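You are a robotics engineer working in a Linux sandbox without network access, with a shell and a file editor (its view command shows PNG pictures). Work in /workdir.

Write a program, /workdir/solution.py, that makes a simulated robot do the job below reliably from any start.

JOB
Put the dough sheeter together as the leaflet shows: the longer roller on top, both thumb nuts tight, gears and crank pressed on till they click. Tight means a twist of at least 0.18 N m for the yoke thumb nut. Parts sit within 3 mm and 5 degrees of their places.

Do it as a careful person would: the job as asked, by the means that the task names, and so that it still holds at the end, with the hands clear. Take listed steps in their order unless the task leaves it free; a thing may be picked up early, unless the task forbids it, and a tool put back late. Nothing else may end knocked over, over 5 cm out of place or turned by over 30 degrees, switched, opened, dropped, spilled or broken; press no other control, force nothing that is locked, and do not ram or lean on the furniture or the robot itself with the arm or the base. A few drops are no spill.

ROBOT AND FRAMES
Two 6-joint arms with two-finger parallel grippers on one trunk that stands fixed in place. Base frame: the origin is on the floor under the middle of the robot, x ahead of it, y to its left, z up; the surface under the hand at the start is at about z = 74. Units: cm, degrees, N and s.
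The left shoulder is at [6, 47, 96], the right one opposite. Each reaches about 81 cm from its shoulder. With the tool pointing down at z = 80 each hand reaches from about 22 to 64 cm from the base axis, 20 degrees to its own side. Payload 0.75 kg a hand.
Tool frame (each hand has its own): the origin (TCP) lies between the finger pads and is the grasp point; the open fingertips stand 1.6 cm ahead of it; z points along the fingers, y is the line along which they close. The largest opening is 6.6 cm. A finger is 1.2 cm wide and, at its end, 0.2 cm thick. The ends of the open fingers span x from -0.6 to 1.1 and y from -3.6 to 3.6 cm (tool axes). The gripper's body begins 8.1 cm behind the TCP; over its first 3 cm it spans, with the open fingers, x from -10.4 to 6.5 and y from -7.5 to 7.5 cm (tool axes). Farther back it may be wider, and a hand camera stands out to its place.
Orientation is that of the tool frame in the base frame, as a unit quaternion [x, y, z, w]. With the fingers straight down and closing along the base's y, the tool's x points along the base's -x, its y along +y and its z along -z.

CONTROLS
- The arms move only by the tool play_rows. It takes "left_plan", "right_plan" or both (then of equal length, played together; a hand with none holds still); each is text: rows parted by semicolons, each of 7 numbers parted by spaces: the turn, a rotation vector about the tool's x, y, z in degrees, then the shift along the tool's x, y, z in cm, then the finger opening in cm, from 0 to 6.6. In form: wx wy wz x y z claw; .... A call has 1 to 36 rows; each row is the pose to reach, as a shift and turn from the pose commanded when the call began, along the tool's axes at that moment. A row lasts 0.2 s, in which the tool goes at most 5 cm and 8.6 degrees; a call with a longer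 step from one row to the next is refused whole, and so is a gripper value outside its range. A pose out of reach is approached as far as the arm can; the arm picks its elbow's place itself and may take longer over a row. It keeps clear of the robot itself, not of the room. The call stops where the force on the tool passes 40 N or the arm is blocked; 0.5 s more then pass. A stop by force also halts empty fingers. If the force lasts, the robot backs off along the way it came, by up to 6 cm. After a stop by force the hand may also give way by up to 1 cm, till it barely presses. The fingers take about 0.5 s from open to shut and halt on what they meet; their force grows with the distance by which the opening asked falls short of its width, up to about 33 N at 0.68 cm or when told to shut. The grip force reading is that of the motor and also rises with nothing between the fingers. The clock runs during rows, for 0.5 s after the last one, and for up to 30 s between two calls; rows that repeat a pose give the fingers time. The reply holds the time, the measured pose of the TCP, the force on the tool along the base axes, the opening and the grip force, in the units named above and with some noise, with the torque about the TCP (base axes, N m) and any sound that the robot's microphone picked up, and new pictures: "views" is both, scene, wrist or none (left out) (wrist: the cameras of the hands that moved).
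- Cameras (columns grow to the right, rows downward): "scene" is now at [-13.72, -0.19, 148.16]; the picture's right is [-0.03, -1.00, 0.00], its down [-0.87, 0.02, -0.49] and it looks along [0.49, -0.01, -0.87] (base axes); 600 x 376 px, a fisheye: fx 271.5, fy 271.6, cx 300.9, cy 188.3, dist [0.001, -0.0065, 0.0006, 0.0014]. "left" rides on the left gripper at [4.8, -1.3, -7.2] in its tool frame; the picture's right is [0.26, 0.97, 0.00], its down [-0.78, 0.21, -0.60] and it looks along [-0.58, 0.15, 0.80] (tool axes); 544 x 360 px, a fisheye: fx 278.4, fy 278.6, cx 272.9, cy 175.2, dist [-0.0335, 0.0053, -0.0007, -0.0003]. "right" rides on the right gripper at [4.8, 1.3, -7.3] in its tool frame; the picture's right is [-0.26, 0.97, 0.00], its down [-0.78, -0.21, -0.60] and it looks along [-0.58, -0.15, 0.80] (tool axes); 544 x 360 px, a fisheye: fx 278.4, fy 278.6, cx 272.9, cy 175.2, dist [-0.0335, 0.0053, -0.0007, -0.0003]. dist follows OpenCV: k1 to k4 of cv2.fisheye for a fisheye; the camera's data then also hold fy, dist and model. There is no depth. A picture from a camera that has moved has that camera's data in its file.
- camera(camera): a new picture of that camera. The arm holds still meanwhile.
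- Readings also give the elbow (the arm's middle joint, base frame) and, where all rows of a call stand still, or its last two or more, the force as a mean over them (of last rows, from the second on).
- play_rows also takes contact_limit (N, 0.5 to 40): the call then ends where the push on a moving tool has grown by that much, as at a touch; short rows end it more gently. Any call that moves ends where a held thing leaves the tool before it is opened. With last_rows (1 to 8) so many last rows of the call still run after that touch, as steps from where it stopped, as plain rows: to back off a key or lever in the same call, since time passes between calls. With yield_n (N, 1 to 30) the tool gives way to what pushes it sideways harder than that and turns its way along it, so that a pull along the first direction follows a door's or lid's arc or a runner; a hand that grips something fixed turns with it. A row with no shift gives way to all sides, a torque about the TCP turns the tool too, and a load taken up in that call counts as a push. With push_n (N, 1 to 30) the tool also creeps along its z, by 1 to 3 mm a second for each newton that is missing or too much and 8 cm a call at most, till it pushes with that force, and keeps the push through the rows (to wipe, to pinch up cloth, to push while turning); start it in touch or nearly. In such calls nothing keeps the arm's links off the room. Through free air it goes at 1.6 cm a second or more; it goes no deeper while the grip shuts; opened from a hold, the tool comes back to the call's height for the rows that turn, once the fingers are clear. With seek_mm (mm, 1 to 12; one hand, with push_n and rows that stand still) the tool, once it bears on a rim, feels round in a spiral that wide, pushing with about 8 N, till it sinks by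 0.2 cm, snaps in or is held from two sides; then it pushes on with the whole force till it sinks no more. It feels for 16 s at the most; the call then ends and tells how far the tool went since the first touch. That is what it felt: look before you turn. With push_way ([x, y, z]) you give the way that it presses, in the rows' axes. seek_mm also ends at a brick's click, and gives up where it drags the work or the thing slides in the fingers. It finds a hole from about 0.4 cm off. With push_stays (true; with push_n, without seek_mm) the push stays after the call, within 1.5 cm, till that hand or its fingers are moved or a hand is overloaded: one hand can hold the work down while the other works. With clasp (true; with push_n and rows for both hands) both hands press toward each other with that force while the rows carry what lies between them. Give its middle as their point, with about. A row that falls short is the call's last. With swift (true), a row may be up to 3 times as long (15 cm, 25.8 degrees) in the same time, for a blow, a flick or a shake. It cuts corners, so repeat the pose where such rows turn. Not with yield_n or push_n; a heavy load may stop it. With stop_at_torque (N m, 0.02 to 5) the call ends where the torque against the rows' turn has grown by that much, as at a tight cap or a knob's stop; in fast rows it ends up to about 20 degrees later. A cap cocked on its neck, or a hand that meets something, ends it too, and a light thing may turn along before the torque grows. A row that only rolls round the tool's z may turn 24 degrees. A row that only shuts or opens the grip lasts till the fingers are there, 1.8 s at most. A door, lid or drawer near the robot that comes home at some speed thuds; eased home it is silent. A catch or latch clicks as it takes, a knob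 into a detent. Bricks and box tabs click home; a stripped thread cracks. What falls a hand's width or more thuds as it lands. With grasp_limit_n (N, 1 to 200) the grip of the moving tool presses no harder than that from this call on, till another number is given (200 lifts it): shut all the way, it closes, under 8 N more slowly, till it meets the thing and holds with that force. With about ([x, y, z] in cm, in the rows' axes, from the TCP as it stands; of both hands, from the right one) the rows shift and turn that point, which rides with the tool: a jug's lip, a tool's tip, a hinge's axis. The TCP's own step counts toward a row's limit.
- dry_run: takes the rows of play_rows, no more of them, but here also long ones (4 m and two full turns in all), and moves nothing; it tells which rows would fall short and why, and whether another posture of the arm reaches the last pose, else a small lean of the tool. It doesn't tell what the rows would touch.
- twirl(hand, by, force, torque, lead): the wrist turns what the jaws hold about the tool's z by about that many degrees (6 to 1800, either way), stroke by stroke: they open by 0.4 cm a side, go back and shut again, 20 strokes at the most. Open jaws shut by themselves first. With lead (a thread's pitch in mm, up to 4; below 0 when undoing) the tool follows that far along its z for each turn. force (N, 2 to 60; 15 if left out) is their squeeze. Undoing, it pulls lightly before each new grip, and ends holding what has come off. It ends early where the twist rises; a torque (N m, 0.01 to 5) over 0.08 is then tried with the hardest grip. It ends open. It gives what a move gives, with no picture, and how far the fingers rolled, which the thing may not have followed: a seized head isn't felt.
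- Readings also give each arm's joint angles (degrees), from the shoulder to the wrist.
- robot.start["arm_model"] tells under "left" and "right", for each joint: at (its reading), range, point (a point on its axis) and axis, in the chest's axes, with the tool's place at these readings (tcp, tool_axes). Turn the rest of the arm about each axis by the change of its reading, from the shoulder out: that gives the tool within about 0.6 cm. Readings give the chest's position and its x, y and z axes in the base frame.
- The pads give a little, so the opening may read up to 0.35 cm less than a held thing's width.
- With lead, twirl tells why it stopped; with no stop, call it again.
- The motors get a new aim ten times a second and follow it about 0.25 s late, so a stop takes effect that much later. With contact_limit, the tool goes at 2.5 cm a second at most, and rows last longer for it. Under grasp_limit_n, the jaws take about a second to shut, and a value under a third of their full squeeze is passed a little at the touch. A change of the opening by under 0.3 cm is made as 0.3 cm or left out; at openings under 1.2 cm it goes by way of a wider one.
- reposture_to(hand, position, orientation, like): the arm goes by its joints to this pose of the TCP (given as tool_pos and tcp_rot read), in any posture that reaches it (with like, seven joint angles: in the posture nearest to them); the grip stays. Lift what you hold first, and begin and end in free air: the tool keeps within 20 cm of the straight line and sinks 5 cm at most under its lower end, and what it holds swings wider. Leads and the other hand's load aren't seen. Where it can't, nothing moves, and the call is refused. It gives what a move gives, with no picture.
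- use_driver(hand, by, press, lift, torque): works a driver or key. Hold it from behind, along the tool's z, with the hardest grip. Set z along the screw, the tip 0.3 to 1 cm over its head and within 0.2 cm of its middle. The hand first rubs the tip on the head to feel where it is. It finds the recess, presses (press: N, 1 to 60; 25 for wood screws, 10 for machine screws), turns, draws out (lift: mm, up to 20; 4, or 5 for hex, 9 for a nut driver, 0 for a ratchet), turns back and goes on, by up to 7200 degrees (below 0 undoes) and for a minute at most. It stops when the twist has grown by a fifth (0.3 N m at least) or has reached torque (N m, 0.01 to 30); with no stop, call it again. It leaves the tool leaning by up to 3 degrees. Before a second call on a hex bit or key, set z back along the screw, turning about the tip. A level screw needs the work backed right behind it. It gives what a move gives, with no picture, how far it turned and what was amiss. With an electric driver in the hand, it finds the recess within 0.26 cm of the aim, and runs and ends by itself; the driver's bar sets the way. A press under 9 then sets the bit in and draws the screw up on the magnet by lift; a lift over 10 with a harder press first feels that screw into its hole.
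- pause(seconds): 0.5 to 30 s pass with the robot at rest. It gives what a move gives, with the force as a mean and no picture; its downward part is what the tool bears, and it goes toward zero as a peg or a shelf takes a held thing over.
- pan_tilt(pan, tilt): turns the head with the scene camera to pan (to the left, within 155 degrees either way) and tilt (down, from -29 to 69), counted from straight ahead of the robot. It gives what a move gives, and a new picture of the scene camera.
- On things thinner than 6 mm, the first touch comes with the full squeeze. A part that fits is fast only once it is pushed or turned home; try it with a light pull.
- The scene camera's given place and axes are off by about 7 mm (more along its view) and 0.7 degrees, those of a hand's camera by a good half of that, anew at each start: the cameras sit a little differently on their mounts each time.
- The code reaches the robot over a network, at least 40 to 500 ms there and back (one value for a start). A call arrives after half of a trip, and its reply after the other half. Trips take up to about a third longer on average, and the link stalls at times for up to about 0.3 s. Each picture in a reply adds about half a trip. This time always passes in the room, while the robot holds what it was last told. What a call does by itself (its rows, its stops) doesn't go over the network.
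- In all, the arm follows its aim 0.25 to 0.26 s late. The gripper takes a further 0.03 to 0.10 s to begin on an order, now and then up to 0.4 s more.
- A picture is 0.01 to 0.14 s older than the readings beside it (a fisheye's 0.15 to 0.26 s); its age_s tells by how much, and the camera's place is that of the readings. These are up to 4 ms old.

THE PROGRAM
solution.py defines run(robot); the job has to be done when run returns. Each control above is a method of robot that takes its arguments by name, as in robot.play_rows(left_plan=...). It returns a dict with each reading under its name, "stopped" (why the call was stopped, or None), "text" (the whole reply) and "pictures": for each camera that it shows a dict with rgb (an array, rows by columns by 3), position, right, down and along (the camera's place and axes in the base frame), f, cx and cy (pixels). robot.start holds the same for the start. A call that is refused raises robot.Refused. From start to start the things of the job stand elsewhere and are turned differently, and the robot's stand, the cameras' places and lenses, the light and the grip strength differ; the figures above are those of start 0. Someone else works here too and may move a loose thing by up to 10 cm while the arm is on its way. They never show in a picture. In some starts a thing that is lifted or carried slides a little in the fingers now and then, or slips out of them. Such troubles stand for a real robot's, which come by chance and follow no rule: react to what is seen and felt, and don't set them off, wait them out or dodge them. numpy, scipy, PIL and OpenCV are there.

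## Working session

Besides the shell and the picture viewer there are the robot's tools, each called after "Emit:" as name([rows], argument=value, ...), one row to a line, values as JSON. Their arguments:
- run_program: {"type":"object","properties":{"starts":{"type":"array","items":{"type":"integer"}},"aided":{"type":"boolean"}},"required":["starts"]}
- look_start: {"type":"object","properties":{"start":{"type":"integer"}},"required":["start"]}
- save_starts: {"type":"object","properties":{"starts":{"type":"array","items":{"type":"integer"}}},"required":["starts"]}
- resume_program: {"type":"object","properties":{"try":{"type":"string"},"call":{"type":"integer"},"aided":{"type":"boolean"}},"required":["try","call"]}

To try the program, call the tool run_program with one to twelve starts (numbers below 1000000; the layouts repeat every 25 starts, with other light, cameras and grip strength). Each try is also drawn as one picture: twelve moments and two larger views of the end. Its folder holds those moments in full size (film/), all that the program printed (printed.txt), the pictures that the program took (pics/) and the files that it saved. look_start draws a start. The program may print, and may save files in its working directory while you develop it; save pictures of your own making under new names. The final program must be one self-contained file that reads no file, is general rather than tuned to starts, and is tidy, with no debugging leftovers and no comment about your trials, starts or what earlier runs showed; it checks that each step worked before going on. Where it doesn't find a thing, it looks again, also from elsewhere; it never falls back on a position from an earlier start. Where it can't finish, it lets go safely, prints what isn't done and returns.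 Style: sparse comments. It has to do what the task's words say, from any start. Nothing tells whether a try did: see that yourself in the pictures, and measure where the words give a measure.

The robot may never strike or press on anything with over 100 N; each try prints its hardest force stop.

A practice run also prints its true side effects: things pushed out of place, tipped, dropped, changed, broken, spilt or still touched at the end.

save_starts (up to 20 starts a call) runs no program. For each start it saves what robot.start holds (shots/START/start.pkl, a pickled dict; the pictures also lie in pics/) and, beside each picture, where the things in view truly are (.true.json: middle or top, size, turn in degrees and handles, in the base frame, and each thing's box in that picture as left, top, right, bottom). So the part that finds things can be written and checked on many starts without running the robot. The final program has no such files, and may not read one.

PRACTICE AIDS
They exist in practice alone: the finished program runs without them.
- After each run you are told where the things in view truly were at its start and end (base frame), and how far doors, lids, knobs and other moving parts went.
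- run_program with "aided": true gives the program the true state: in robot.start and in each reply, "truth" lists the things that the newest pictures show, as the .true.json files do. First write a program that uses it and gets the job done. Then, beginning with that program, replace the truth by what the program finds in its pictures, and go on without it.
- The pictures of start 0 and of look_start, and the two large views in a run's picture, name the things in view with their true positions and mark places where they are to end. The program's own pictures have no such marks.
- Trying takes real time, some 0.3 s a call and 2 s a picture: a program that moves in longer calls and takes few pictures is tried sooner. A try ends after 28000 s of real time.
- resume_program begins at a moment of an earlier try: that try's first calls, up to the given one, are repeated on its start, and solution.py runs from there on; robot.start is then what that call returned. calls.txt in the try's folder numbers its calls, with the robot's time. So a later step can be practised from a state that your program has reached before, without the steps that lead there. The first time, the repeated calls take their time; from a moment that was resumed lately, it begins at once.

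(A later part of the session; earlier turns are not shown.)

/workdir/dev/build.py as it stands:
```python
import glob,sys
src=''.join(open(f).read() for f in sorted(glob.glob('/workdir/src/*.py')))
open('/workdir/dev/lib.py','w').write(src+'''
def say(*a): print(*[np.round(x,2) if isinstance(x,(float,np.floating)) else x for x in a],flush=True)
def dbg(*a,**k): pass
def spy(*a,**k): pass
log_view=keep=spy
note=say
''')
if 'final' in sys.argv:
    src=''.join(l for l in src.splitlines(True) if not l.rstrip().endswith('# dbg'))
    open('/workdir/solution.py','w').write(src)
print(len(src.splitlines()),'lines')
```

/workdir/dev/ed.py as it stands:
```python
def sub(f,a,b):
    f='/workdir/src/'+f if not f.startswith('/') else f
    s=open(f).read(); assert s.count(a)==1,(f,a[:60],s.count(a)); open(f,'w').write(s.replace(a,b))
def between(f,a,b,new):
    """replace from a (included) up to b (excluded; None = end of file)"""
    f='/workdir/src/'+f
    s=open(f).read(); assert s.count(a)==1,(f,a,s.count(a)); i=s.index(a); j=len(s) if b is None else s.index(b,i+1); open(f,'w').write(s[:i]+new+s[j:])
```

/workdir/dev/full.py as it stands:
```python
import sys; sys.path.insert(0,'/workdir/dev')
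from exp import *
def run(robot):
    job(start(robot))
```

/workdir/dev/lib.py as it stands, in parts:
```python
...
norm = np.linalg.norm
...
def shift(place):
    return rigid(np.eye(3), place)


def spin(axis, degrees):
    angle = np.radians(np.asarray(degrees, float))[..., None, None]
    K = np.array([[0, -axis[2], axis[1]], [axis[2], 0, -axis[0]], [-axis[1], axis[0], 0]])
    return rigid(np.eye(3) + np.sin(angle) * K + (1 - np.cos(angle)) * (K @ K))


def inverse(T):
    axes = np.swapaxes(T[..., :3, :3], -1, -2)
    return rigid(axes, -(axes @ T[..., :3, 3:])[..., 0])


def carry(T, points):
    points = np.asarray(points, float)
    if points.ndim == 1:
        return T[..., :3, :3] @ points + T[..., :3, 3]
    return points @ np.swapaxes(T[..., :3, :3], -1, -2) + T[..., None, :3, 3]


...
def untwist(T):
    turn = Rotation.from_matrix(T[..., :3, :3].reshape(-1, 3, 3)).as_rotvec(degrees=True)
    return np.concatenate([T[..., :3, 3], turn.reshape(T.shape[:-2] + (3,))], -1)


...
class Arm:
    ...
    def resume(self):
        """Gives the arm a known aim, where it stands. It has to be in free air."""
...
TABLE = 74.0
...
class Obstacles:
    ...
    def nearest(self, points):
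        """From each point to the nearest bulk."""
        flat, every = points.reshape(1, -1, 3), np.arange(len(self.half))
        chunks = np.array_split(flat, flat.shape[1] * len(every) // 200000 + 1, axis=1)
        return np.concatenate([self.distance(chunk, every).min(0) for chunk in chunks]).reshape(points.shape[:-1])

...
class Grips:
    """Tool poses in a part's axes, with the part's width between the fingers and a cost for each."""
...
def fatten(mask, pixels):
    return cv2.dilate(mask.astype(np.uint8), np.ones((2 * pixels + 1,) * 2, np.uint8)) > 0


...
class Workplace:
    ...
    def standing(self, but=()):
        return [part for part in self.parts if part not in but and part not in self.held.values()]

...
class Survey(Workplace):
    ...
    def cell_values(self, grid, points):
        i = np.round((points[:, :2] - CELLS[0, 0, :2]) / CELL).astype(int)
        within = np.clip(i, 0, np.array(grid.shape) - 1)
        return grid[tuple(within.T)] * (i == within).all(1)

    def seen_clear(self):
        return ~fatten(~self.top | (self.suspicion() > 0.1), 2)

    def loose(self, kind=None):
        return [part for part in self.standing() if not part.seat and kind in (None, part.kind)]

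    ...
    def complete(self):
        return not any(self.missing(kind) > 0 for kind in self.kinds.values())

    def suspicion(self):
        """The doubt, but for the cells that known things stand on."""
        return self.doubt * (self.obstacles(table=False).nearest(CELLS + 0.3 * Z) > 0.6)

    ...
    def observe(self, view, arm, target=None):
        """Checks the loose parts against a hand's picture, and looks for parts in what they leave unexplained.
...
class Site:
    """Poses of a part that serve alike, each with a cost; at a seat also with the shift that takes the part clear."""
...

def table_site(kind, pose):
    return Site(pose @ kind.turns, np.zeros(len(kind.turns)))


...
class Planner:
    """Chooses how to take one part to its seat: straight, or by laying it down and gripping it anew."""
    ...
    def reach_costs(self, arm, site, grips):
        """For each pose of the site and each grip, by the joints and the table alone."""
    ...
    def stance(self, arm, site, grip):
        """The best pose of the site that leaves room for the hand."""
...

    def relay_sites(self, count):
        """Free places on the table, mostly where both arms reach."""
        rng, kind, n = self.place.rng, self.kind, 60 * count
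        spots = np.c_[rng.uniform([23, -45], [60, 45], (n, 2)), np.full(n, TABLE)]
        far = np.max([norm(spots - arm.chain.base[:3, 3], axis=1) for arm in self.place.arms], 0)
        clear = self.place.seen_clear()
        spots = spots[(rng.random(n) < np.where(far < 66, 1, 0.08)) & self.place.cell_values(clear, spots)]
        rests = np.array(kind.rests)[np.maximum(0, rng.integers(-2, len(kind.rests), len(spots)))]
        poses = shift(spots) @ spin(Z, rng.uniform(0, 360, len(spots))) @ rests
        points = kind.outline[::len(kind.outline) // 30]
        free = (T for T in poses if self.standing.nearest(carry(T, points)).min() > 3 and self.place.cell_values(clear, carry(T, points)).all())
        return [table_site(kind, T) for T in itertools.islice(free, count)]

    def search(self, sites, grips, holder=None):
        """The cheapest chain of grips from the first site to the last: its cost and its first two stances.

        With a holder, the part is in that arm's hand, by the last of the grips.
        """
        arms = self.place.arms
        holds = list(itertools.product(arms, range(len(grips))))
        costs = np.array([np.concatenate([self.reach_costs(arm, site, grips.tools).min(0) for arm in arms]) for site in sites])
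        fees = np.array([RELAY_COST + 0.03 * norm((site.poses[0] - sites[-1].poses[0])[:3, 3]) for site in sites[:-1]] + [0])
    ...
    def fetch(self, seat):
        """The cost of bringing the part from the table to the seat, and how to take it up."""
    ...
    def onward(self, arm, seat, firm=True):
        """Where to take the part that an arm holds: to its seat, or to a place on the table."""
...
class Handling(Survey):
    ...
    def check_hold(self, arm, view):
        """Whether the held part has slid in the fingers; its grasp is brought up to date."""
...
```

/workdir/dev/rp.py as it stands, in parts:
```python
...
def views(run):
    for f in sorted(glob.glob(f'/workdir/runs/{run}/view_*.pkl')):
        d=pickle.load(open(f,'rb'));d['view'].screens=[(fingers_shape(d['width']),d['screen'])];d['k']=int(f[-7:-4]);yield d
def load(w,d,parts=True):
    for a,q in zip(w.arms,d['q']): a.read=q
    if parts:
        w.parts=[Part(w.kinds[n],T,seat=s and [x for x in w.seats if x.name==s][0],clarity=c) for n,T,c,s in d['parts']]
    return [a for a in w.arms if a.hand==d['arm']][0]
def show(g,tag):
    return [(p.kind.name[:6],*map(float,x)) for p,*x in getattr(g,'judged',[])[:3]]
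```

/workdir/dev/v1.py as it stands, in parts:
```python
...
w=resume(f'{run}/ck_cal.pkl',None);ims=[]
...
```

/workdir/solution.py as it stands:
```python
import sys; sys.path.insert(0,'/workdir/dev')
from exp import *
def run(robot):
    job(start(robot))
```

```bash
cd /workdir; cat dev/devtools.py dev/rp.py dev/rep.sh dev/v1.py dev/p1.py dev/s4.py; cat src/65_spot.py
```

```text
"""Development helpers: logging proxy, checkpoints, drawing."""
import pickle,os,sys,time,json
from lib import *
import lib
np.set_printoptions(suppress=True,precision=2,linewidth=200)
def which(): return int(os.getcwd().split('start')[-1].split('_')[0])
class Proxy:
    """Counts calls and logs replies."""
    t=0
    def __init__(s,robot,n=0):
        s.robot=robot;s.start=robot.start;s.Refused=robot.Refused;s.n=n;s.verbose=False;s.truth={}
    def __getattr__(s,name):
        if name.startswith('__'): raise AttributeError(name)
        f=getattr(s.robot,name)
        def g(**k):
            s.n+=1;r=f(**k);s.t=r.get('t',s.t)
            with open('replies.txt','a') as o: o.write(f'--- {s.n} {name} { {a:(b if len(str(b))<150 else str(b)[:60]+" ... "+str(b)[-80:]) for a,b in k.items()} }\n{r.get("text")}\n')
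            return r
        return g
    def __getstate__(s): return dict(n=s.n,verbose=s.verbose)
    def __setstate__(s,d): s.__dict__.update(d)
def save(w,name):
    pickle.dump(w,open(f'ck_{name}.pkl','wb'))
    lib.say(f'== checkpoint {name} after call {w.robot.n}')
def restore(path,robot):
    w=pickle.load(open(path,'rb'));p=w.robot
    if robot is not None: p.robot=robot;p.start=robot.start;p.Refused=robot.Refused
    return w
def draw(view,items,sc=3,at=None,half=70,rot=True,gamma=0.7,size=None):
    im=(255*(view.rgb[...,::-1]/255.)**gamma).astype(np.uint8)
    if at is not None:
        c=view.pixels(np.asarray(at,float));sc=(size or 420)/(2*half);o=c-half;W=H=size or 420
    else: o=np.zeros(2);W,H=int(view.size[0]*sc),int(view.size[1]*sc)
    im=cv2.warpAffine(im,np.array([[sc,0,-o[0]*sc],[0,sc,-o[1]*sc]]),(W,H),flags=cv2.INTER_CUBIC)
    for it in items:
        sh,T=it[:2];col=it[2] if len(it)>2 else (255,0,255)
        for u in (view.edges(sh,T,it[3] if len(it)>3 else ())[1]-o)*sc: cv2.circle(im,(int(u[0]*8),int(u[1]*8)),7,col,-1,cv2.LINE_AA,3)
    return im[::-1,::-1].copy() if rot else im
def tile(ims,cols):
    H=max(i.shape[0] for i in ims);W=max(i.shape[1] for i in ims)
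    ims=[cv2.copyMakeBorder(i,0,H-i.shape[0],0,W-i.shape[1],0) for i in ims]
    while len(ims)%cols: ims.append(np.zeros_like(ims[0]))
    return np.vstack([np.hstack(ims[i:i+cols]) for i in range(0,len(ims),cols)])
def truth(s):
    return pickle.load(open('/workdir/tmp/layouts.pkl','rb'))[s%25][1]
def pick_truth(s,name): return [shift([*x['centre'][:2],74])@spin(Z,x['yaw']) for x in truth(s) if name in x['name']]
NAMES={'brass bottom bearing':'bottom bearing','white middle bearing':'middle bearing','black top bearing':'top bearing','lower sheeter roller':'lower roller','upper sheeter roller':'upper roller','green sheeter yoke':'yoke','yoke thumb nut':'thumb nut','white sheeter gear':'white gear','red sheeter gear':'red gear','sheeter crank':'crank','roller rest':'roller rest'}
def true_parts(things,K):
    out=[];rest=[t for t in things if t['name']=='roller rest']
    for t in things:
        if t['name'] not in NAMES: continue
        k=K[NAMES[t['name']]];c=np.array(t['centre']);B=shift([*c[:2],74])@spin(Z,t['yaw'])
        if 'roller' in k.name and 'rest' not in k.name:
            T=shift(c)@spin(Z,wrapped(t['yaw'],180))@spin(X,90)@shift(-k.shape.centre)
        elif k.name=='roller rest': T=B@spin(Z,90)
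        elif k.name=='white gear': T=B@spin(Z,18)
        else: T=B@k.rests[0]
        out.append(Part(k,T))
    if not rest:
        r=[p for p in out if p.kind.name.endswith('roller')]
        if len(r)==2: out.append(Part(K['roller rest'],shift([*(r[0].pose[:2,3]+r[1].pose[:2,3])/2,74])@rigid(r[0].pose[:3,:3])@spin(X,-90)))
    return out
from exp import *
import glob
def views(run):
    for f in sorted(glob.glob(f'/workdir/runs/{run}/view_*.pkl')):
        d=pickle.load(open(f,'rb'));d['view'].screens=[(fingers_shape(d['width']),d['screen'])];d['k']=int(f[-7:-4]);yield d
def load(w,d,parts=True):
    for a,q in zip(w.arms,d['q']): a.read=q
    if parts:
        w.parts=[Part(w.kinds[n],T,seat=s and [x for x in w.seats if x.name==s][0],clarity=c) for n,T,c,s in d['parts']]
    return [a for a in w.arms if a.hand==d['arm']][0]
def show(g,tag):
    return [(p.kind.name[:6],*map(float,x)) for p,*x in getattr(g,'judged',[])[:3]]
#!/bin/bash
# rep.sh run first last hand
python3 - "$@" <<'P'
import sys,re
run,a,b,h=sys.argv[1],int(sys.argv[2]),int(sys.argv[3]),sys.argv[4]
for blk in open(f'/workdir/runs/{run}/replies.txt').read().split('--- ')[1:]:
    n=int(blk.split()[0])
    if a<=n<=b:
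        L=blk.split('\n');o=[re.sub(r"'\w+_plan': '[^']*'",'',L[0])[:70]]
        for l in L[1:]:
            m=re.match(h+r'_(tool_pos|width|wrist_force|joint angles|mean force|ft_torque): (.*)',l)
            if m and (len(sys.argv)>5 or m[1] not in('joint angles','ft_torque')): o.append(m[1][:5]+m[2].replace(' ',''))
            elif re.match('t:|heard|stopped',l): o.append(l[:90])
        print(*o)
P
from rp import *
# python v1.py run k,k,k [half] : logged views with the parts as believed
run=sys.argv[1];ks=eval('['+sys.argv[2]+']');half=int(sys.argv[3]) if len(sys.argv)>3 else 0
w=resume(f'{run}/ck_cal.pkl',None);ims=[]
for d in views(run):
    if d['k'] not in ks: continue
    arm=load(w,d);v=d['view'];t=w.parts[d['target']] if d['target'] is not None else None
    if d.get('held'): t=w.parts[d['held'][0]];t.pose=arm.tool@d['held'][1]
    items=[(p.kind.shape,p.pose,(255,0,255),w.scenery([p])) for p in w.parts if half==0 or p is t]
    im=draw(v,items,at=t.centre,half=half,size=390,rot=False) if half and t else draw(v,items,sc=1.15,rot=False)
    cv2.putText(im,f'{d["k"]} {d.get("tag")}',(4,16),0,.55,(255,255,0),2);ims.append(im)
cv2.imwrite('../tmp/a.png',tile(ims,min(len(ims),5 if half else 3)))
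from exp import *
lib.say=lambda *a:None
LY=pickle.load(open('/workdir/tmp/layouts.pkl','rb'))
w=resume('030_start2/ck_s0.pkl',None);w.doubt[:]=0;w.top[:]=True;w.top[:2]=False;w.top[:,np.abs(CELLS[0,:,1])>58]=False;w.mishaps=[]
only=sys.argv[2] if len(sys.argv)>2 else ''
q=np.array([13.2,68.4,30.1,14.7,77.7,-110]);print(shoulder_torque(q,.3),w.arms[0].chain.weight_torques(q,.3)[1])
for s in eval(sys.argv[1]):
    F=LY[s][0];w.calibration.frame=F;w.parts=true_parts(LY[s][1],w.kinds);w.leaflet=F@shift([31,0,0])
    line=[];t=time.time()
    for seat in w.seats:
        c=[p for p in w.parts if p.kind is seat.kind and p.seat is None]
        if not c:
            w.parts.append(Part(seat.kind,F@seat.pose,seat=seat));line.append('--');continue
        p=max(c,key=lambda p:p.centre[1]) if 'left' in seat.name else c[0]
        if only in seat.name:
          t1=time.time()
          cost,a,b=Planner(w,p).fetch(seat);arm=a and a.arm;site=b and b.site
          tq=lambda x:shoulder_torque(arm.chain.joints(np.array([x.tool,x.clear])),p.kind.weight).max()
          line.append('NONE' if arm is None else f"{arm.hand[0]}{'' if site.seat else '*'}{cost:.0f}"+(f'[{tq(a):.1f},{tq(b):.1f}]' if max(tq(a),tq(b))>10.5 else '')+(f'({time.time()-t1:.0f}s)' if time.time()-t1>3 else ''))
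        p.pose=F@seat.pose;p.seat=seat
    print(s,F[:2,3].round(),' '.join(line),round(time.time()-t),flush=True)
from rp import *
run=sys.argv[1];w=resume(f'{run}/ck_cal.pkl',None);s=int(run.split('start')[1]);R=[p for p in true_parts(truth(s),w.kinds) if p.kind.colour=='steel']
for d in views(run):
    if d['k']>int(sys.argv[2]): break
    if d['tag']!='table': continue
    arm=load(w,d,parts=False);v=d['view'];log=[]
    def spy(g,col,px,found):
        if col=='steel': log.append((found and found.kind.name[:3],getattr(g,'ends',None),show(g,0)[:1]));g.ends=None
    lib.spy=spy
    g=w.glance(v,arm);w.observe(v,arm)
    if g and max(g.clarity(p) for p in R)>3.5: print(d['k'],[round(float(g.clarity(p)),1) for p in R],[(a,b,c[0][2:]) for a,b,c in log if c][:2],[(p.kind.name[:3],p.certain) for p in w.parts if p.kind.colour=='steel'])


# ---------------------------------------------------------------- finding parts in a picture

# Mean and spread of redness, blueness and lightness, as logarithms and against the table's colour.
COLOURS = {'table': ((0, 0, -0.1), (0.022, 0.032, 0.3)), 'brass': ((0.15, -0.7, -0.5), (0.07, 0.25, 0.35)),
           'white': ((-0.07, 0.19, -0.1), (0.035, 0.055, 0.33)), 'black': ((-0.08, 0.24, -1.4), (0.05, 0.1, 0.35)),
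           'green': ((-0.55, 0, -0.55), (0.15, 0.08, 0.3)), 'red': ((0.9, 0.2, -1.2), (0.25, 0.12, 0.4)),
           'wood': ((0.15, -0.05, -0.6), (0.04, 0.06, 0.35))}
YAWS = turns_about(Z, 10)


def colour_shares(rgb, table):
    """How likely each pixel is of each colour; most of the pixels marked by table must show the table."""
    tone = np.log(cv2.GaussianBlur(rgb.astype(np.float32), (0, 0), 0.7) + 8)
    red, green, blue = np.moveaxis(tone - np.median(tone[table], 0), 2, 0)
    look = np.stack([red - 0.97 * green, blue - 1.1 * green, green], -1)
    odds = {name: (1 + (((look - np.float32(mean)) / np.float32(spread)) ** 2).sum(-1) / 6) ** -4.5 / float(np.prod(spread))
            for name, (mean, spread) in COLOURS.items()}
    total = sum(odds.values())
    shares = {name: odd / total for name, odd in odds.items()}
    return shares | {'steel': shares['white'] + shares['black'], 'bare': shares['table'] * np.clip(2.8 * green + 1.8, 0.15, 1)}


def fatten(mask, pixels):
    return cv2.dilate(mask.astype(np.uint8), np.ones((2 * pixels + 1,) * 2, np.uint8)) > 0


def paint(size, outlines):
    mask = np.zeros(size[::-1], np.uint8)
    for pixels in outlines:
        cv2.fillConvexPoly(mask, cv2.convexHull((8 * pixels).astype(np.int32)), 1, cv2.LINE_8, 3)
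    return mask


class Glance:
    """What a picture shows of the table top; free marks the pixels of it that no known part accounts for."""

    def __init__(self, view, top, scenery):
        self.view, self.top, self.free, self.scenery = view, top, top.copy(), list(scenery)
        self.shares, self.undecided = colour_shares(view.rgb, top), []

    def silhouette(self, solids, T):
        if angle_between(carry(T, solids[0].mean(0)) - self.view.eye, self.view.pose[:3, 2]) > 80:
            solids = []
        return paint(self.view.size, (self.view.pixels(carry(T, corners)) for corners in solids)) > 0

    def account_for(self, part):
        self.free &= ~fatten(self.silhouette(part.kind.shape.solids, part.pose), 3)
        self.scenery.append((part.kind.shape, part.pose))

    def shown(self, points):
        pixels = self.view.pixels(points)
        return self.view.inside(pixels) & self.view.lookup(self.top, pixels)

    def scale(self, point):
        return self.view.focal[0] / norm(point - self.view.eye)

    def clarity(self, part):
        """Pixels per cm, less for a part that is cut off."""
        return self.scale(part.centre) * self.shown(carry(part.pose, part.kind.outline)).mean() ** 2

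    def evidence(self, kind):
        return (self.shares[kind.colour] - self.shares['bare'] * (0.3 if kind.colour == 'steel' else 1)) * self.free

    def agreement(self, part):
        """How far the part's colour fills what is free of its silhouette (-1 to 1), and the sum of that."""
        mask = self.silhouette(part.kind.painted, part.pose)
        total = self.evidence(part.kind)[mask].sum()
        return total / ((mask & self.free).sum() + 0.1 * mask.sum() + 1), total

    def surround(self, part):
        """How much of what lies round the part is table."""
        mask = self.silhouette(part.kind.shape.solids, part.pose)
        ring = fatten(mask, 3 + int(0.6 * self.scale(part.centre))) & ~fatten(mask, 2) & self.free
        return (self.shares['table'] + self.shares['wood'] * (part.kind.colour == 'steel'))[ring].sum() / (ring.sum() + 1)

    def blobs(self, colour):
        """The middles of the patches of a colour, the largest first."""
        mask = cv2.morphologyEx(((self.shares[colour] > 0.6) & self.free).astype(np.uint8), cv2.MORPH_OPEN, np.ones((3, 3)))
        _, labels, stats, middles = cv2.connectedComponentsWithStats(mask)
        for i in 1 + np.argsort(-stats[1:, cv2.CC_STAT_AREA]):
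            scale = self.scale(self.view.on_level(middles[i], TABLE))
            if scale > 5.5 and self.free[labels == i].sum() > (1.2 * scale) ** 2:
                yield middles[i]

    def match(self, kind, poses, reach):
        """Slides each pose over the table to where its silhouette covers most of its colour."""
        view, evidence = self.view, self.evidence(kind)
        middles = carry(poses, np.vstack(kind.painted).mean(0))
        reach = int(reach * self.scale(middles[0])) + 1
        outlines = [view.pixels(carry(poses, corners)) for corners in kind.painted]
        scores, moved = [], []
        for k, (T, middle) in enumerate(zip(poses, middles)):
            every = np.vstack([pixels[k] for pixels in outlines])
            corner, size = np.floor(every.min(0)), np.ptp(every, axis=0).astype(int) + 2
            window = cv2.warpAffine(evidence, np.c_[np.eye(2), reach - corner], size + 2 * reach, flags=cv2.INTER_NEAREST)
            template = paint(size, (pixels[k] - corner for pixels in outlines)).astype(np.float32)
            _, score, _, at = cv2.minMaxLoc(cv2.matchTemplate(window, template, cv2.TM_CCORR))
            scores.append(score)
            moved.append(shift(view.on_level(view.pixels(middle) + at - reach, middle[2]) - middle) @ T)
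        return np.array(scores), np.array(moved)

    def guesses(self, kind, pixel, level):
        """Unlike poses of a kind that would explain the patch at a pixel."""
        found = []
        for rest in kind.rests:
            poses = YAWS @ rest
            middles = carry(poses, np.vstack(kind.painted).mean(0))
            poses = shift(self.view.on_level(pixel, level + middles[0, 2]) - middles) @ poses
            scores, poses = self.match(kind, self.match(kind, poses, 0.6 * kind.shape.radius)[1], 0.4)
            peaks = (scores >= np.roll(scores, 1)) & (scores >= np.roll(scores, -1))
            found += zip(scores[peaks], poses[peaks])
        found.sort(key=lambda guess: -guess[0])
        unlike = []
        for score, T in found:
            if score > 0.7 * found[0][0] and len(unlike) < 8 and not any(kind.alike(T, other) for other in unlike):
                unlike.append(T)
        return unlike

    def refine(self, kind, T):
        about = shift(carry(T, kind.shape.centre))
        if kind.colour == 'steel':
            axes = about @ spin(Z, np.degrees(np.arctan2(T[1, 2], T[0, 2])))
            steps = lattice(np.arange(-3, 3.1, 0.25), np.arange(-2, 2.1, 0.2), [0], [0], [0], np.arange(-6, 6.1, 2))
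            starts = rank_moves(self.view, kind.shape, T, axes @ twist(steps) @ inverse(axes), self.scenery, keep=2)
        else:
            starts = [T]
        return max((fit_edges([self.view], kind.shape, T, [0.3, 0.3, 0.04, 0.2, 0.2, 6], about, self.scenery, (5, 3, 2))
                    for T in starts), key=lambda fit: fit.quality)

    def best(self, candidates, favourite=None):
        """The part that colour and edges bear out best, of some pairs of kind and pose; None if none will do."""
        judged = []
        for kind, T in candidates + ([(favourite.kind, favourite.pose)] if favourite else []):
            fit = self.refine(kind, T)
            part = Part(kind, fit.pose)
            judged.append((part, fit.quality, *self.agreement(part)))
        most = max([1] + [total for *_, total in judged])

        def merit(entry):
            part, quality, _, total = entry
            same = favourite is not None and favourite.matches(part)
            return quality + total / most + 0.06 * part.kind.upright(part.pose) + 0.08 * same

        judged.sort(key=merit, reverse=True)
        self.judged = [(e[0], round(merit(e), 2), round(e[1], 2), round(float(e[2]), 2), round(float(self.surround(e[0])), 2)) for e in judged[:4]]  # dbg
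        for part, quality, agreement, _ in judged[:1]:
            part.clarity = self.clarity(part) * quality
            known = favourite is not None and favourite.matches(part)
            enough = 0.1 if quality > 0.64 else 0.3 if known or part.kind.shape.radius > 6 else 0.45
            if (quality > 0.5 - 0.08 * known and agreement > enough
                    and (known or (part.clarity > 2.2 and self.surround(part) > 0.55))):
                return part

    def find(self, pixel, kinds, favourite=None):
        if kinds[0].colour == 'steel':
            return self.roller(pixel, kinds, favourite)
        return self.best([(kind, T) for kind in kinds for T in self.guesses(kind, pixel, TABLE)], favourite)

    def roller(self, pixel, kinds, favourite):
        """A roller at a patch of steel. Wood beside it puts it on its rest, and its shaft tells which it is."""
        found = self.best([] if favourite else [(kinds[0], T) for T in self.guesses(kinds[0], pixel, TABLE + 0.4)[:2]], favourite)
        if found is None:
            return None
        view, T = self.view, found.pose
        along, across = T[:3, 2], np.cross(Z, T[:3, 2])
        middle = T[:3, 3]
        beside = [view.pixels(middle + np.arange(-4, 4.1)[:, None] * along + side * across - 1.2 * Z) for side in (-2.8, 2.8)]
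        raised = max(view.lookup(self.shares['wood'], pixels).mean() for pixels in beside) > 0.5
        T = (shift(view.on_level(view.pixels(middle), TABLE + 1.8 + 0.78 * raised))
             @ spin(Z, np.degrees(np.arctan2(along[1], along[0]))) @ spin(Y, 90))
        found.pose = self.refine(found.kind, T).pose
        ends = [self.shaft_end(found, side) for side in SIDES]
        self.ends = np.round(ends, 1)  # dbg
        told = [(kind, found.pose @ spin(Y, 180 * (ends[1] > ends[0]))) for kind in kinds
                if abs(max(ends) - np.vstack(kind.shape.solids)[:, 2].max()) < 0.55 and min(ends) < JOURNAL + 0.9]
        if not told and not favourite:
            self.account_for(found)
            self.undecided.append(found)
            return None
        part = self.best(told or [(found.kind, found.pose)])
        if part:
            part.certain = favourite is not None and favourite.matches(part) and (favourite.certain or bool(told))
        return part

    def shaft_end(self, roller, side):
        """How far from a roller's middle its shaft ends on one side; 0 unless it stands out against the table."""
        view, T, steps = self.view, roller.pose, np.arange(JOURNAL, 13.5, 0.1)
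        axis = T[:3, 3] + side * steps[:, None] * T[:3, 2]
        across = unit(np.cross(axis[0] - view.eye, T[:3, 2]))
        middle, beside = (view.pixels(axis[:, None] + offsets[:, None] * across)
                          for offsets in (np.arange(-0.36, 0.37, 0.06), np.array([-1.1, 1.1])))
        end = np.r_[0, np.cumsum(view.lookup(self.shares['steel'], middle).max(1)[:-1] - 0.5)].argmax()
        stretch = slice(min(end + 9, 36))
        open_table = self.top & ~self.silhouette(roller.kind.shape.solids[:1], T)
        plain = (view.inside(middle[stretch]).all() and view.lookup(open_table, middle[stretch]).all()
                 and view.lookup(self.shares['steel'], beside[stretch]).mean() < 0.2)
        aslant = abs(1 / np.tan(np.radians(angle_between(axis[end] - view.eye, T[:3, 2]))))
        return (steps[end] - 0.45 * aslant) * (plain and aslant < 2 and norm(middle[-1, 6] - middle[0, 6]) > 16)
```

```bash
cd /workdir/dev; python v1.py 034_start18 46,47; cat > /tmp/t1.py <<'P'
import sys; sys.path.insert(0,'/workdir/dev')
from rp import *
run='034_start18';w=resume(f'{run}/ck_s1.pkl',None)
for d in views(run):
    if d['k']!=47: continue
    arm=load(w,d);v=d['view'];t=w.parts[d['target']]
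    def spy(g,col,px,found): print(col,px,found and (found.kind.name,found.centre,found.clarity),show(g,0))
    lib.spy=spy
    w.observe(v,arm,t)
    for p in w.loose(w.kinds['bottom bearing']): print(p.pose,p.centre,p.clarity)
    print(w.seen_clear().sum(),w.top.sum(),(w.suspicion()>0.1).sum())
    p=w.loose(w.kinds['bottom bearing'])[0]
    P=Planner(w,p);print(len(P.relay_sites(60)));print(P.fetch(w.seats[1])[0])
P
python /tmp/t1.py
```

```text
steel [529.91 184.94] None [('lower ', 1.33, 0.27, 0.45, 0.64), ('lower ', 0.68, 0.3, 0.47, 0.53)]
brass [399.83  55.06] ('bottom bearing', array([42.71, 36.08, 74.69]), np.float64(13.010429336543996)) [('bottom', 1.76, 0.7, 0.83, 0.95), ('bottom', 1.57, 0.62, 0.78, 0.95), ('bottom', 1.15, 0.42, 0.59, 0.92)]
white [529.86 184.8 ] None [('middle', 1.24, 0.19, 0.26, 0.66), ('middle', 1.21, 0.27, 0.3, 0.61), ('white ', 1.2, 0.22, 0.36, 0.57)]
[[-0.28 -0.96 -0.   42.71]
 [ 0.96 -0.28 -0.   36.08]
 [ 0.   -0.    1.   73.99]
 [ 0.    0.    0.    1.  ]] [42.71 36.08 74.69] 13.010429336543996
185 4727 4153
0
inf
```

View /workdir/tmp/a.png

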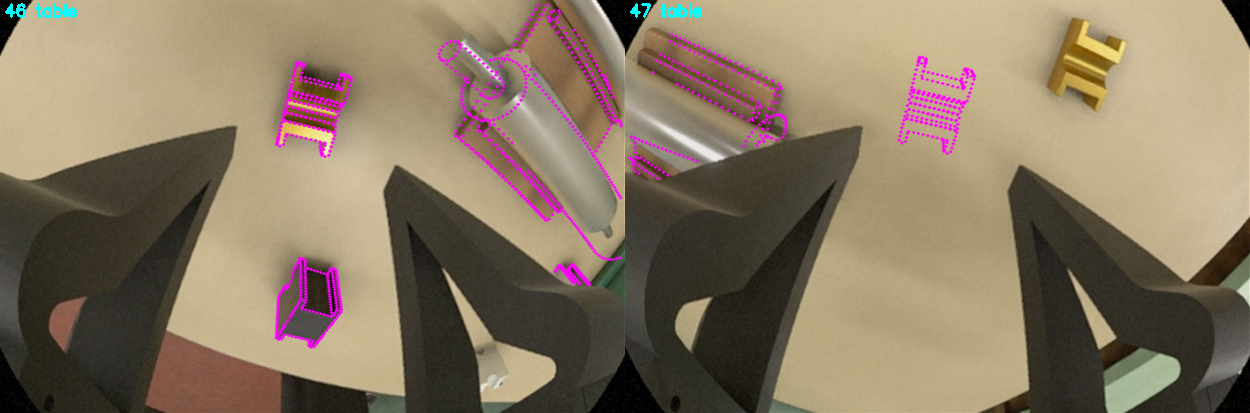

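```bash
cd /workdir/dev; cat > /tmp/t1.py <<'P'
import sys; sys.path.insert(0,'/workdir/dev')
from rp import *
import collections
LY=pickle.load(open('/workdir/tmp/layouts.pkl','rb'))
print(collections.Counter(t['name'] for s in LY for t in LY[s][1]))
run='034_start1';w=resume(f'{run}/ck_s5.pkl',None)
print(w.seen_clear().sum(),w.top.sum(),(w.suspicion()>0.1).sum())
for d in views(run):
    if d['k']!=58: continue
    arm=load(w,d);v=d['view'];t=w.parts[d['held'][0]];t.grasp=d['held'][1];w.held[arm]=t;arm.load=.3
    arm.reply=dict(arm.reply);arm.reply['left_width']=3.52
    print(w.check_hold(arm,v),untwist(t.grasp))
    P=Planner(w,t);S=P.relay_sites(60);print(len(S))
    held=Grips(inverse(t.grasp),arm.width,0)
    print([round(P.stance(arm,s,held).cost) if np.isfinite(P.stance(arm,s,held).cost) else -1 for s in S])
    print([np.isfinite(P.reach_costs(arm,s,held.tools[None])).sum() for s in S])
    im=np.dstack([w.seen_clear(),w.top,w.suspicion()>.1]).astype(np.uint8)*255
    cv2.imwrite('/workdir/tmp/a.png',cv2.resize(im[::-1,::-1],None,fx=7,fy=7,interpolation=0))
P
python /tmp/t1.py
```

```text
Counter({'yoke thumb nut': 50, 'white middle bearing': 49, 'black top bearing': 49, 'brass bottom bearing': 48, 'green sheeter yoke': 46, 'lower sheeter roller': 25, 'upper sheeter roller': 25, 'white sheeter gear': 25, 'red sheeter gear': 25, 'sheeter crank': 24, 'roller rest': 17, 'dough sheeter leaflet': 2})
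880 4449 2630
  hold SLID [-0.01 -0.07  0.01 -0.03  0.1  -0.03] q 0.46 | loose [-0.12  0.    0.31  0.04  0.46  0.05] 0.7
True [  0.18   0.01   1.59 -57.62 -75.37  58.  ]
11
[3, 5, 0, 0, 1, -1, 1, -1, 8, 9, 6]
[np.int64(8), np.int64(5), np.int64(10), np.int64(9), np.int64(8), np.int64(0), np.int64(8), np.int64(0), np.int64(4), np.int64(4), np.int64(8)]
```

View /workdir/tmp/a.png

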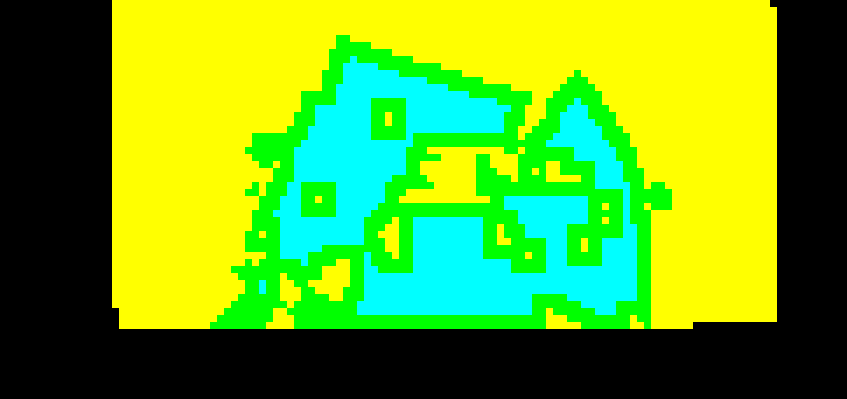

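```bash
cd /workdir/dev; cat ed.py; cat > /tmp/e.py <<'P'
import sys; sys.path.insert(0,'/workdir/dev')
from ed import *
sub('71_survey','''    def seen_clear(self):
        return ~fatten(~self.top | (self.suspicion() > 0.1), 2)

''','')
between('72_plan','''    def relay_sites(self, count):''','''    def search(self''','''    def relay_sites(self, count):
        """Free places on the table, mostly where both arms reach; dearer where a missing part may lie."""
        place, rng, kind, n = self.place, self.place.rng, self.kind, 60 * count
        spots = np.c_[rng.uniform([23, -45], [60, 45], (n, 2)), np.full(n, TABLE)]
        far = np.max([norm(spots - arm.chain.base[:3, 3], axis=1) for arm in place.arms], 0)
        spots = spots[rng.random(n) < np.where(far < 66, 1, 0.08)]
        rests = np.array(kind.rests)[np.maximum(0, rng.integers(-2, len(kind.rests), len(spots)))]
        poses = shift(spots) @ spin(Z, rng.uniform(0, 360, len(spots))) @ rests
        points = kind.outline[::len(kind.outline) // 30]
        inner, unsure = ~fatten(~place.top, 2), fatten(place.suspicion() > 0.1, 1) & (not place.complete())
        free = (T for T in poses if self.standing.nearest(carry(T, points)).min() > 3 and place.cell_values(inner, carry(T, points)).all())
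        return [table_site(kind, T, 8 * place.cell_values(unsure, carry(T, points)).mean()) for T in itertools.islice(free, count)]

''')
sub('72_plan','''def table_site(kind, pose):
    return Site(pose @ kind.turns, np.zeros(len(kind.turns)))''','''def table_site(kind, pose, cost=0.0):
    return Site(pose @ kind.turns, np.full(len(kind.turns), cost))''')
P
python /tmp/e.py; python build.py
cat > /tmp/t1.py <<'P'
import sys; sys.path.insert(0,'/workdir/dev')
from rp import *
run='034_start1';w=resume(f'{run}/ck_s5.pkl',None)
for d in views(run):
    if d['k']==57:
        arm=load(w,d);w.observe(d['view'],arm,w.parts[d['target']]);print((w.suspicion()>.1).sum(),len(w.parts),w.complete())
    if d['k']!=58: continue
    arm=load(w,d);v=d['view'];t=w.parts[d['held'][0]];t.grasp=d['held'][1];w.held[arm]=t;arm.load=.3
    arm.reply=dict(arm.reply);arm.reply['left_width']=3.52
    print(w.check_hold(arm,v),untwist(t.grasp))
    P=Planner(w,t);S=P.relay_sites(60);print(len(S))
    t0=time.time();s=P.onward(arm,w.seats[5]);print(s.cost,s.pose,time.time()-t0)
P
python /tmp/t1.py
```

```text
def sub(f,a,b):
    f='/workdir/src/'+f if not f.startswith('/') else f
    s=open(f).read(); assert s.count(a)==1,(f,a[:60],s.count(a)); open(f,'w').write(s.replace(a,b))
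def between(f,a,b,new):
    """replace from a (included) up to b (excluded; None = end of file)"""
    f='/workdir/src/'+f
    s=open(f).read(); assert s.count(a)==1,(f,a,s.count(a)); i=s.index(a); j=len(s) if b is None else s.index(b,i+1); open(f,'w').write(s[:i]+new+s[j:])
2630 lines
2515 16 True
  hold SLID [-0.01 -0.07  0.01 -0.03  0.1  -0.03] q 0.46 | loose [-0.12  0.    0.31  0.04  0.46  0.05] 0.7
True [  0.18   0.01   1.59 -57.62 -75.37  58.  ]
9
0.0 [[ 0.87 -0.5  -0.01 40.84]
 [-0.01  0.01 -1.    2.2 ]
 [ 0.5   0.87  0.   75.81]
 [ 0.    0.    0.    1.  ]] 0.701345682144165Traceback (most recent call last):
  File "/tmp/e.py", line 3, in <module>
    sub('71_survey','''    def seen_clear(self):
    ~~~^^^^^^^^^^^^^^^^^^^^^^^^^^^^^^^^^^^^^^^^^
            return ~fatten(~self.top | (self.suspicion() > 0.1), 2)
            ^^^^^^^^^^^^^^^^^^^^^^^^^^^^^^^^^^^^^^^^^^^^^^^^^^^^^^^
    
    
    ''','')
    ^^^^^^^
  File "/workdir/dev/ed.py", line 3, in sub
    s=open(f).read(); assert s.count(a)==1,(f,a[:60],s.count(a)); open(f,'w').write(s.replace(a,b))
      ~~~~^^^
FileNotFoundError: [Errno 2] No such file or directory: '/workdir/src/71_survey'
```

```bash
cd /workdir/dev; sed -i "s/'71_survey'/'71_survey.py'/; s/'72_plan'/'72_plan.py'/" /tmp/e.py; python /tmp/e.py; python build.py; python /tmp/t1.py; cat h1.py h2.py; cat ../src/10_space.py
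```

```text
2627 lines
2515 16 True
  hold SLID [-0.01 -0.07  0.01 -0.03  0.1  -0.03] q 0.46 | loose [-0.12  0.    0.31  0.04  0.46  0.05] 0.7
True [  0.18   0.01   1.59 -57.62 -75.37  58.  ]
20
0.00022062854381431335 [[ 0.86 -0.5  -0.07 40.8 ]
 [-0.06  0.04 -1.    1.44]
 [ 0.5   0.87  0.   75.81]
 [ 0.    0.    0.    1.  ]] 1.0326366424560547
from rp import *
rng=np.random.default_rng(0)
for run,name,i in (('032_start4','top bearing',0),('032_start8','yoke',1),('032_start1','yoke',1)):
    w=resume(f'{run}/ck_s2.pkl',None);p=w.loose(w.kinds[name])[i];ob=w.obstacles(but=[p])
    for arm in w.arms:
        n=400000
        pts=carry(p.pose,p.kind.outline[rng.integers(len(p.kind.outline),size=n)]);pts[:,2]=np.maximum(pts[:,2],74.3)
        T=shift(pts)@spin(Z,rng.uniform(0,360,n))@spin(Y,180-rng.uniform(20,75,n))@spin(Z,rng.uniform(0,360,n))@shift(-TIP)
        q=arm.chain.joints(T);ok=slack(q-arm.offsets)>1.2;T,q,pts=T[ok][:4000],q[ok][:4000],pts[ok][:4000]
        if not len(T): print(run,arm.hand,'unreachable');continue
        for op in (0.0,3.0):
            g=ob.gap(arm.chain,hand_body(op),q,1.0);j=np.argsort(-g)[:3]
            print(run,arm.hand,ok.sum(),'open',op,'free',(g>0.1).sum(),(g>-0.4).sum(),[(round(g[k],2),(pts[k]-p.centre).round(1),T[k,:3,2].round(2),T[k,:3,1].round(2)) for k in j][:2])
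from rp import *
for run,ck,name in (('032_start4','s7','top bearing'),('032_start8','s9','yoke'),('032_start1','s2','yoke')):
    w=resume(f'{run}/ck_{ck}.pkl',None);p=max(w.loose(w.kinds[name]),key=lambda p:p.centre[0])
    t=time.time();pl=Planner(w,p);print(run,p.centre,pl.ease(p.centre));a,s=pl.drag();print(time.time()-t)
"""Assembles the dough sheeter with two arms.

Units are cm and degrees. Poses are 4x4 matrices; most helpers also take stacks of them.
"""
import copy
import functools
import itertools
import re
from dataclasses import dataclass, field

import cv2
import numpy as np
from scipy.optimize import least_squares
from scipy.spatial import ConvexHull
from scipy.spatial.transform import Rotation


class Setback(Exception):
    """A step did not work; it may be tried again."""


# ---------------------------------------------------------------- poses

X, Y, Z = np.eye(3)
EYE = np.eye(4)
norm = np.linalg.norm


def unit(v):
    return v / (norm(v, axis=-1, keepdims=True) + 1e-12)


def rigid(axes, place=(0, 0, 0)):
    axes, place = np.asarray(axes, float), np.asarray(place, float)
    T = np.zeros(np.broadcast_shapes(axes.shape[:-2], place.shape[:-1]) + (4, 4))
    T[..., :3, :3], T[..., :3, 3], T[..., 3, 3] = axes, place, 1
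    return T


def shift(place):
    return rigid(np.eye(3), place)


def spin(axis, degrees):
    angle = np.radians(np.asarray(degrees, float))[..., None, None]
    K = np.array([[0, -axis[2], axis[1]], [axis[2], 0, -axis[0]], [-axis[1], axis[0], 0]])
    return rigid(np.eye(3) + np.sin(angle) * K + (1 - np.cos(angle)) * (K @ K))


def inverse(T):
    axes = np.swapaxes(T[..., :3, :3], -1, -2)
    return rigid(axes, -(axes @ T[..., :3, 3:])[..., 0])


def carry(T, points):
    points = np.asarray(points, float)
    if points.ndim == 1:
        return T[..., :3, :3] @ points + T[..., :3, 3]
    return points @ np.swapaxes(T[..., :3, :3], -1, -2) + T[..., None, :3, 3]


def twist(d):
    """Pose from a shift and a rotation vector."""
    d = np.asarray(d, float)
    axes = Rotation.from_rotvec(d[..., 3:].reshape(-1, 3), degrees=True).as_matrix()
    return rigid(axes.reshape(d.shape[:-1] + (3, 3)), d[..., :3])


def untwist(T):
    turn = Rotation.from_matrix(T[..., :3, :3].reshape(-1, 3, 3)).as_rotvec(degrees=True)
    return np.concatenate([T[..., :3, 3], turn.reshape(T.shape[:-2] + (3,))], -1)


def wrapped(degrees, period=360):
    return (degrees + period / 2) % period - period / 2


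def angle_between(a, b):
    return np.degrees(np.arccos(np.clip((unit(a) * unit(b)).sum(-1), -1, 1)))


def lattice(*axes):
    return np.stack(np.meshgrid(*axes, indexing='ij'), -1).reshape(-1, len(axes))


def glide(start, end, step=0.5):
    """Poses on the straight way from start to end, both included."""
    d = untwist(inverse(start) @ end)
    n = int(max(norm(d[:3]) / step, norm(d[3:]) / (4 * step))) + 2
    return start @ twist(np.linspace(0, 1, n)[:, None] * d)


# ---------------------------------------------------------------- kinematics

UPPER_ARM = np.array([5.955, 0, 30])
FOREARM, HAND = 30.0, 19.97
LOWEST = np.array([-100, -75, 24, -165, 10, -170])
HIGHEST = np.array([130, 71, 160, 165, 123, 170])
LIFT_LIMIT = 10.7  # N m of weight that the shoulder can raise; it holds and lowers more


@dataclass
class Chain:
    side: int
    base: np.ndarray

    def links(self, q):
        """Frames of the six joints and of the tool."""
        q = np.asarray(q, float)
        s = self.side
        waist = self.base @ spin(Z, s * q[..., 0])
        upper = waist @ spin(Y, q[..., 1])
        elbow = upper @ shift(UPPER_ARM) @ spin(Y, q[..., 2])
        roll = elbow @ shift(FOREARM * Z) @ spin(Z, s * q[..., 3])
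        pitch = roll @ spin(Y, q[..., 4])
        turn = pitch @ spin(Z, s * q[..., 5])
        return waist, upper, elbow, roll, pitch, turn, turn @ shift(HAND * Z)

    def tool(self, q):
        return self.links(q)[-1]

    def joints(self, T):
        """Joint angles for tool poses; the elbow is straight where they are out of reach."""
        T = inverse(self.base) @ T
        d = carry(T, -HAND * Z)
        upper, lead = norm(UPPER_ARM), np.arctan2(UPPER_ARM[0], UPPER_ARM[2])
        cos = np.clip(((d * d).sum(-1) - upper ** 2 - FOREARM ** 2) / (2 * upper * FOREARM), -1, 1)
        bend = np.arccos(cos)
        lean = (np.arctan2(np.hypot(d[..., 0], d[..., 1]), d[..., 2])
                - np.arctan2(FOREARM * np.sin(bend), upper + FOREARM * cos))
        waist, q2, q3 = np.degrees([np.arctan2(d[..., 1], d[..., 0]), lean - lead, bend + lead])
        M = inverse(spin(Z, waist) @ spin(Y, q2 + q3)) @ T
        roll, pitch, turn = np.degrees([np.arctan2(M[..., 1, 2], M[..., 0, 2]),
                                        np.arccos(np.clip(M[..., 2, 2], -1, 1)),
                                        np.arctan2(M[..., 2, 1], -M[..., 2, 0])])
        return np.stack([self.side * waist, q2, q3, self.side * roll, pitch, self.side * turn], -1)

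    def jacobian(self, q):
        """Shift and turn of the tool, along the base axes, for a degree of each joint."""
        *frames, tool = self.links(q)
        axes = np.array([f[:3, :3] @ a for f, a in
                         zip(frames, (self.side * Z, Y, Y, self.side * Z, Y, self.side * Z))])
        levers = tool[:3, 3] - np.array([f[:3, 3] for f in frames])
        return np.c_[np.radians(np.cross(axes, levers)), axes].T

    def weight_torques(self, q, load=0.0):
        """Torque of the arm's weight, and of a load in kg, on each joint (N m)."""
        *frames, tool = self.links(q)
        masses = ((0.8, carry(frames[1], 0.65 * UPPER_ARM), 2), (0.7, carry(frames[2], 16.5 * Z), 3),
                  (0.9, carry(tool, -0.7 * X - 10.5 * Z), 6), (load, tool[..., :3, 3], 6))
        torques = np.zeros(np.shape(q))
        for j, axis in enumerate((self.side * Z, Y, Y, self.side * Z, Y, self.side * Z)):
            about = frames[j][..., :3, :3] @ axis
            for mass, at, last in masses:
                if j < last:
                    lever = (at - frames[j][..., :3, 3]) / 100
                    torques[..., j] += (np.cross(lever, -9.81 * mass * Z) * about).sum(-1)
        return torques


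def shoulder_torque(q, load):
    """The shoulder's share of Chain.weight_torques, in closed form."""
    _, q2, q3, q4, q5, _ = np.radians(np.moveaxis(q, -1, 0))
    elbow, forearm = UPPER_ARM[0] * np.cos(q2) + UPPER_ARM[2] * np.sin(q2), np.sin(q2 + q3)
    hand = forearm * np.cos(q5) + np.cos(q2 + q3) * np.sin(q5) * np.cos(q4)
    return 0.0981 * ((2.12 + load) * elbow + (38.55 + FOREARM * load) * forearm + (8.5 + HAND * load) * hand)


def slack(q):
    """Degrees left to the nearest joint limit."""
    return np.minimum(q - LOWEST, HIGHEST - q).min(-1)


def travel(a, b):
    """Rough time of a joint move, in seconds."""
    return (np.abs(a - b) / [25, 25, 30, 40, 40, 50]).max(-1) + (np.abs(a - b) / 300).sum(-1)
```

```bash
cd /workdir; cp dev/full.py solution.py
```

```text
(no output)
```

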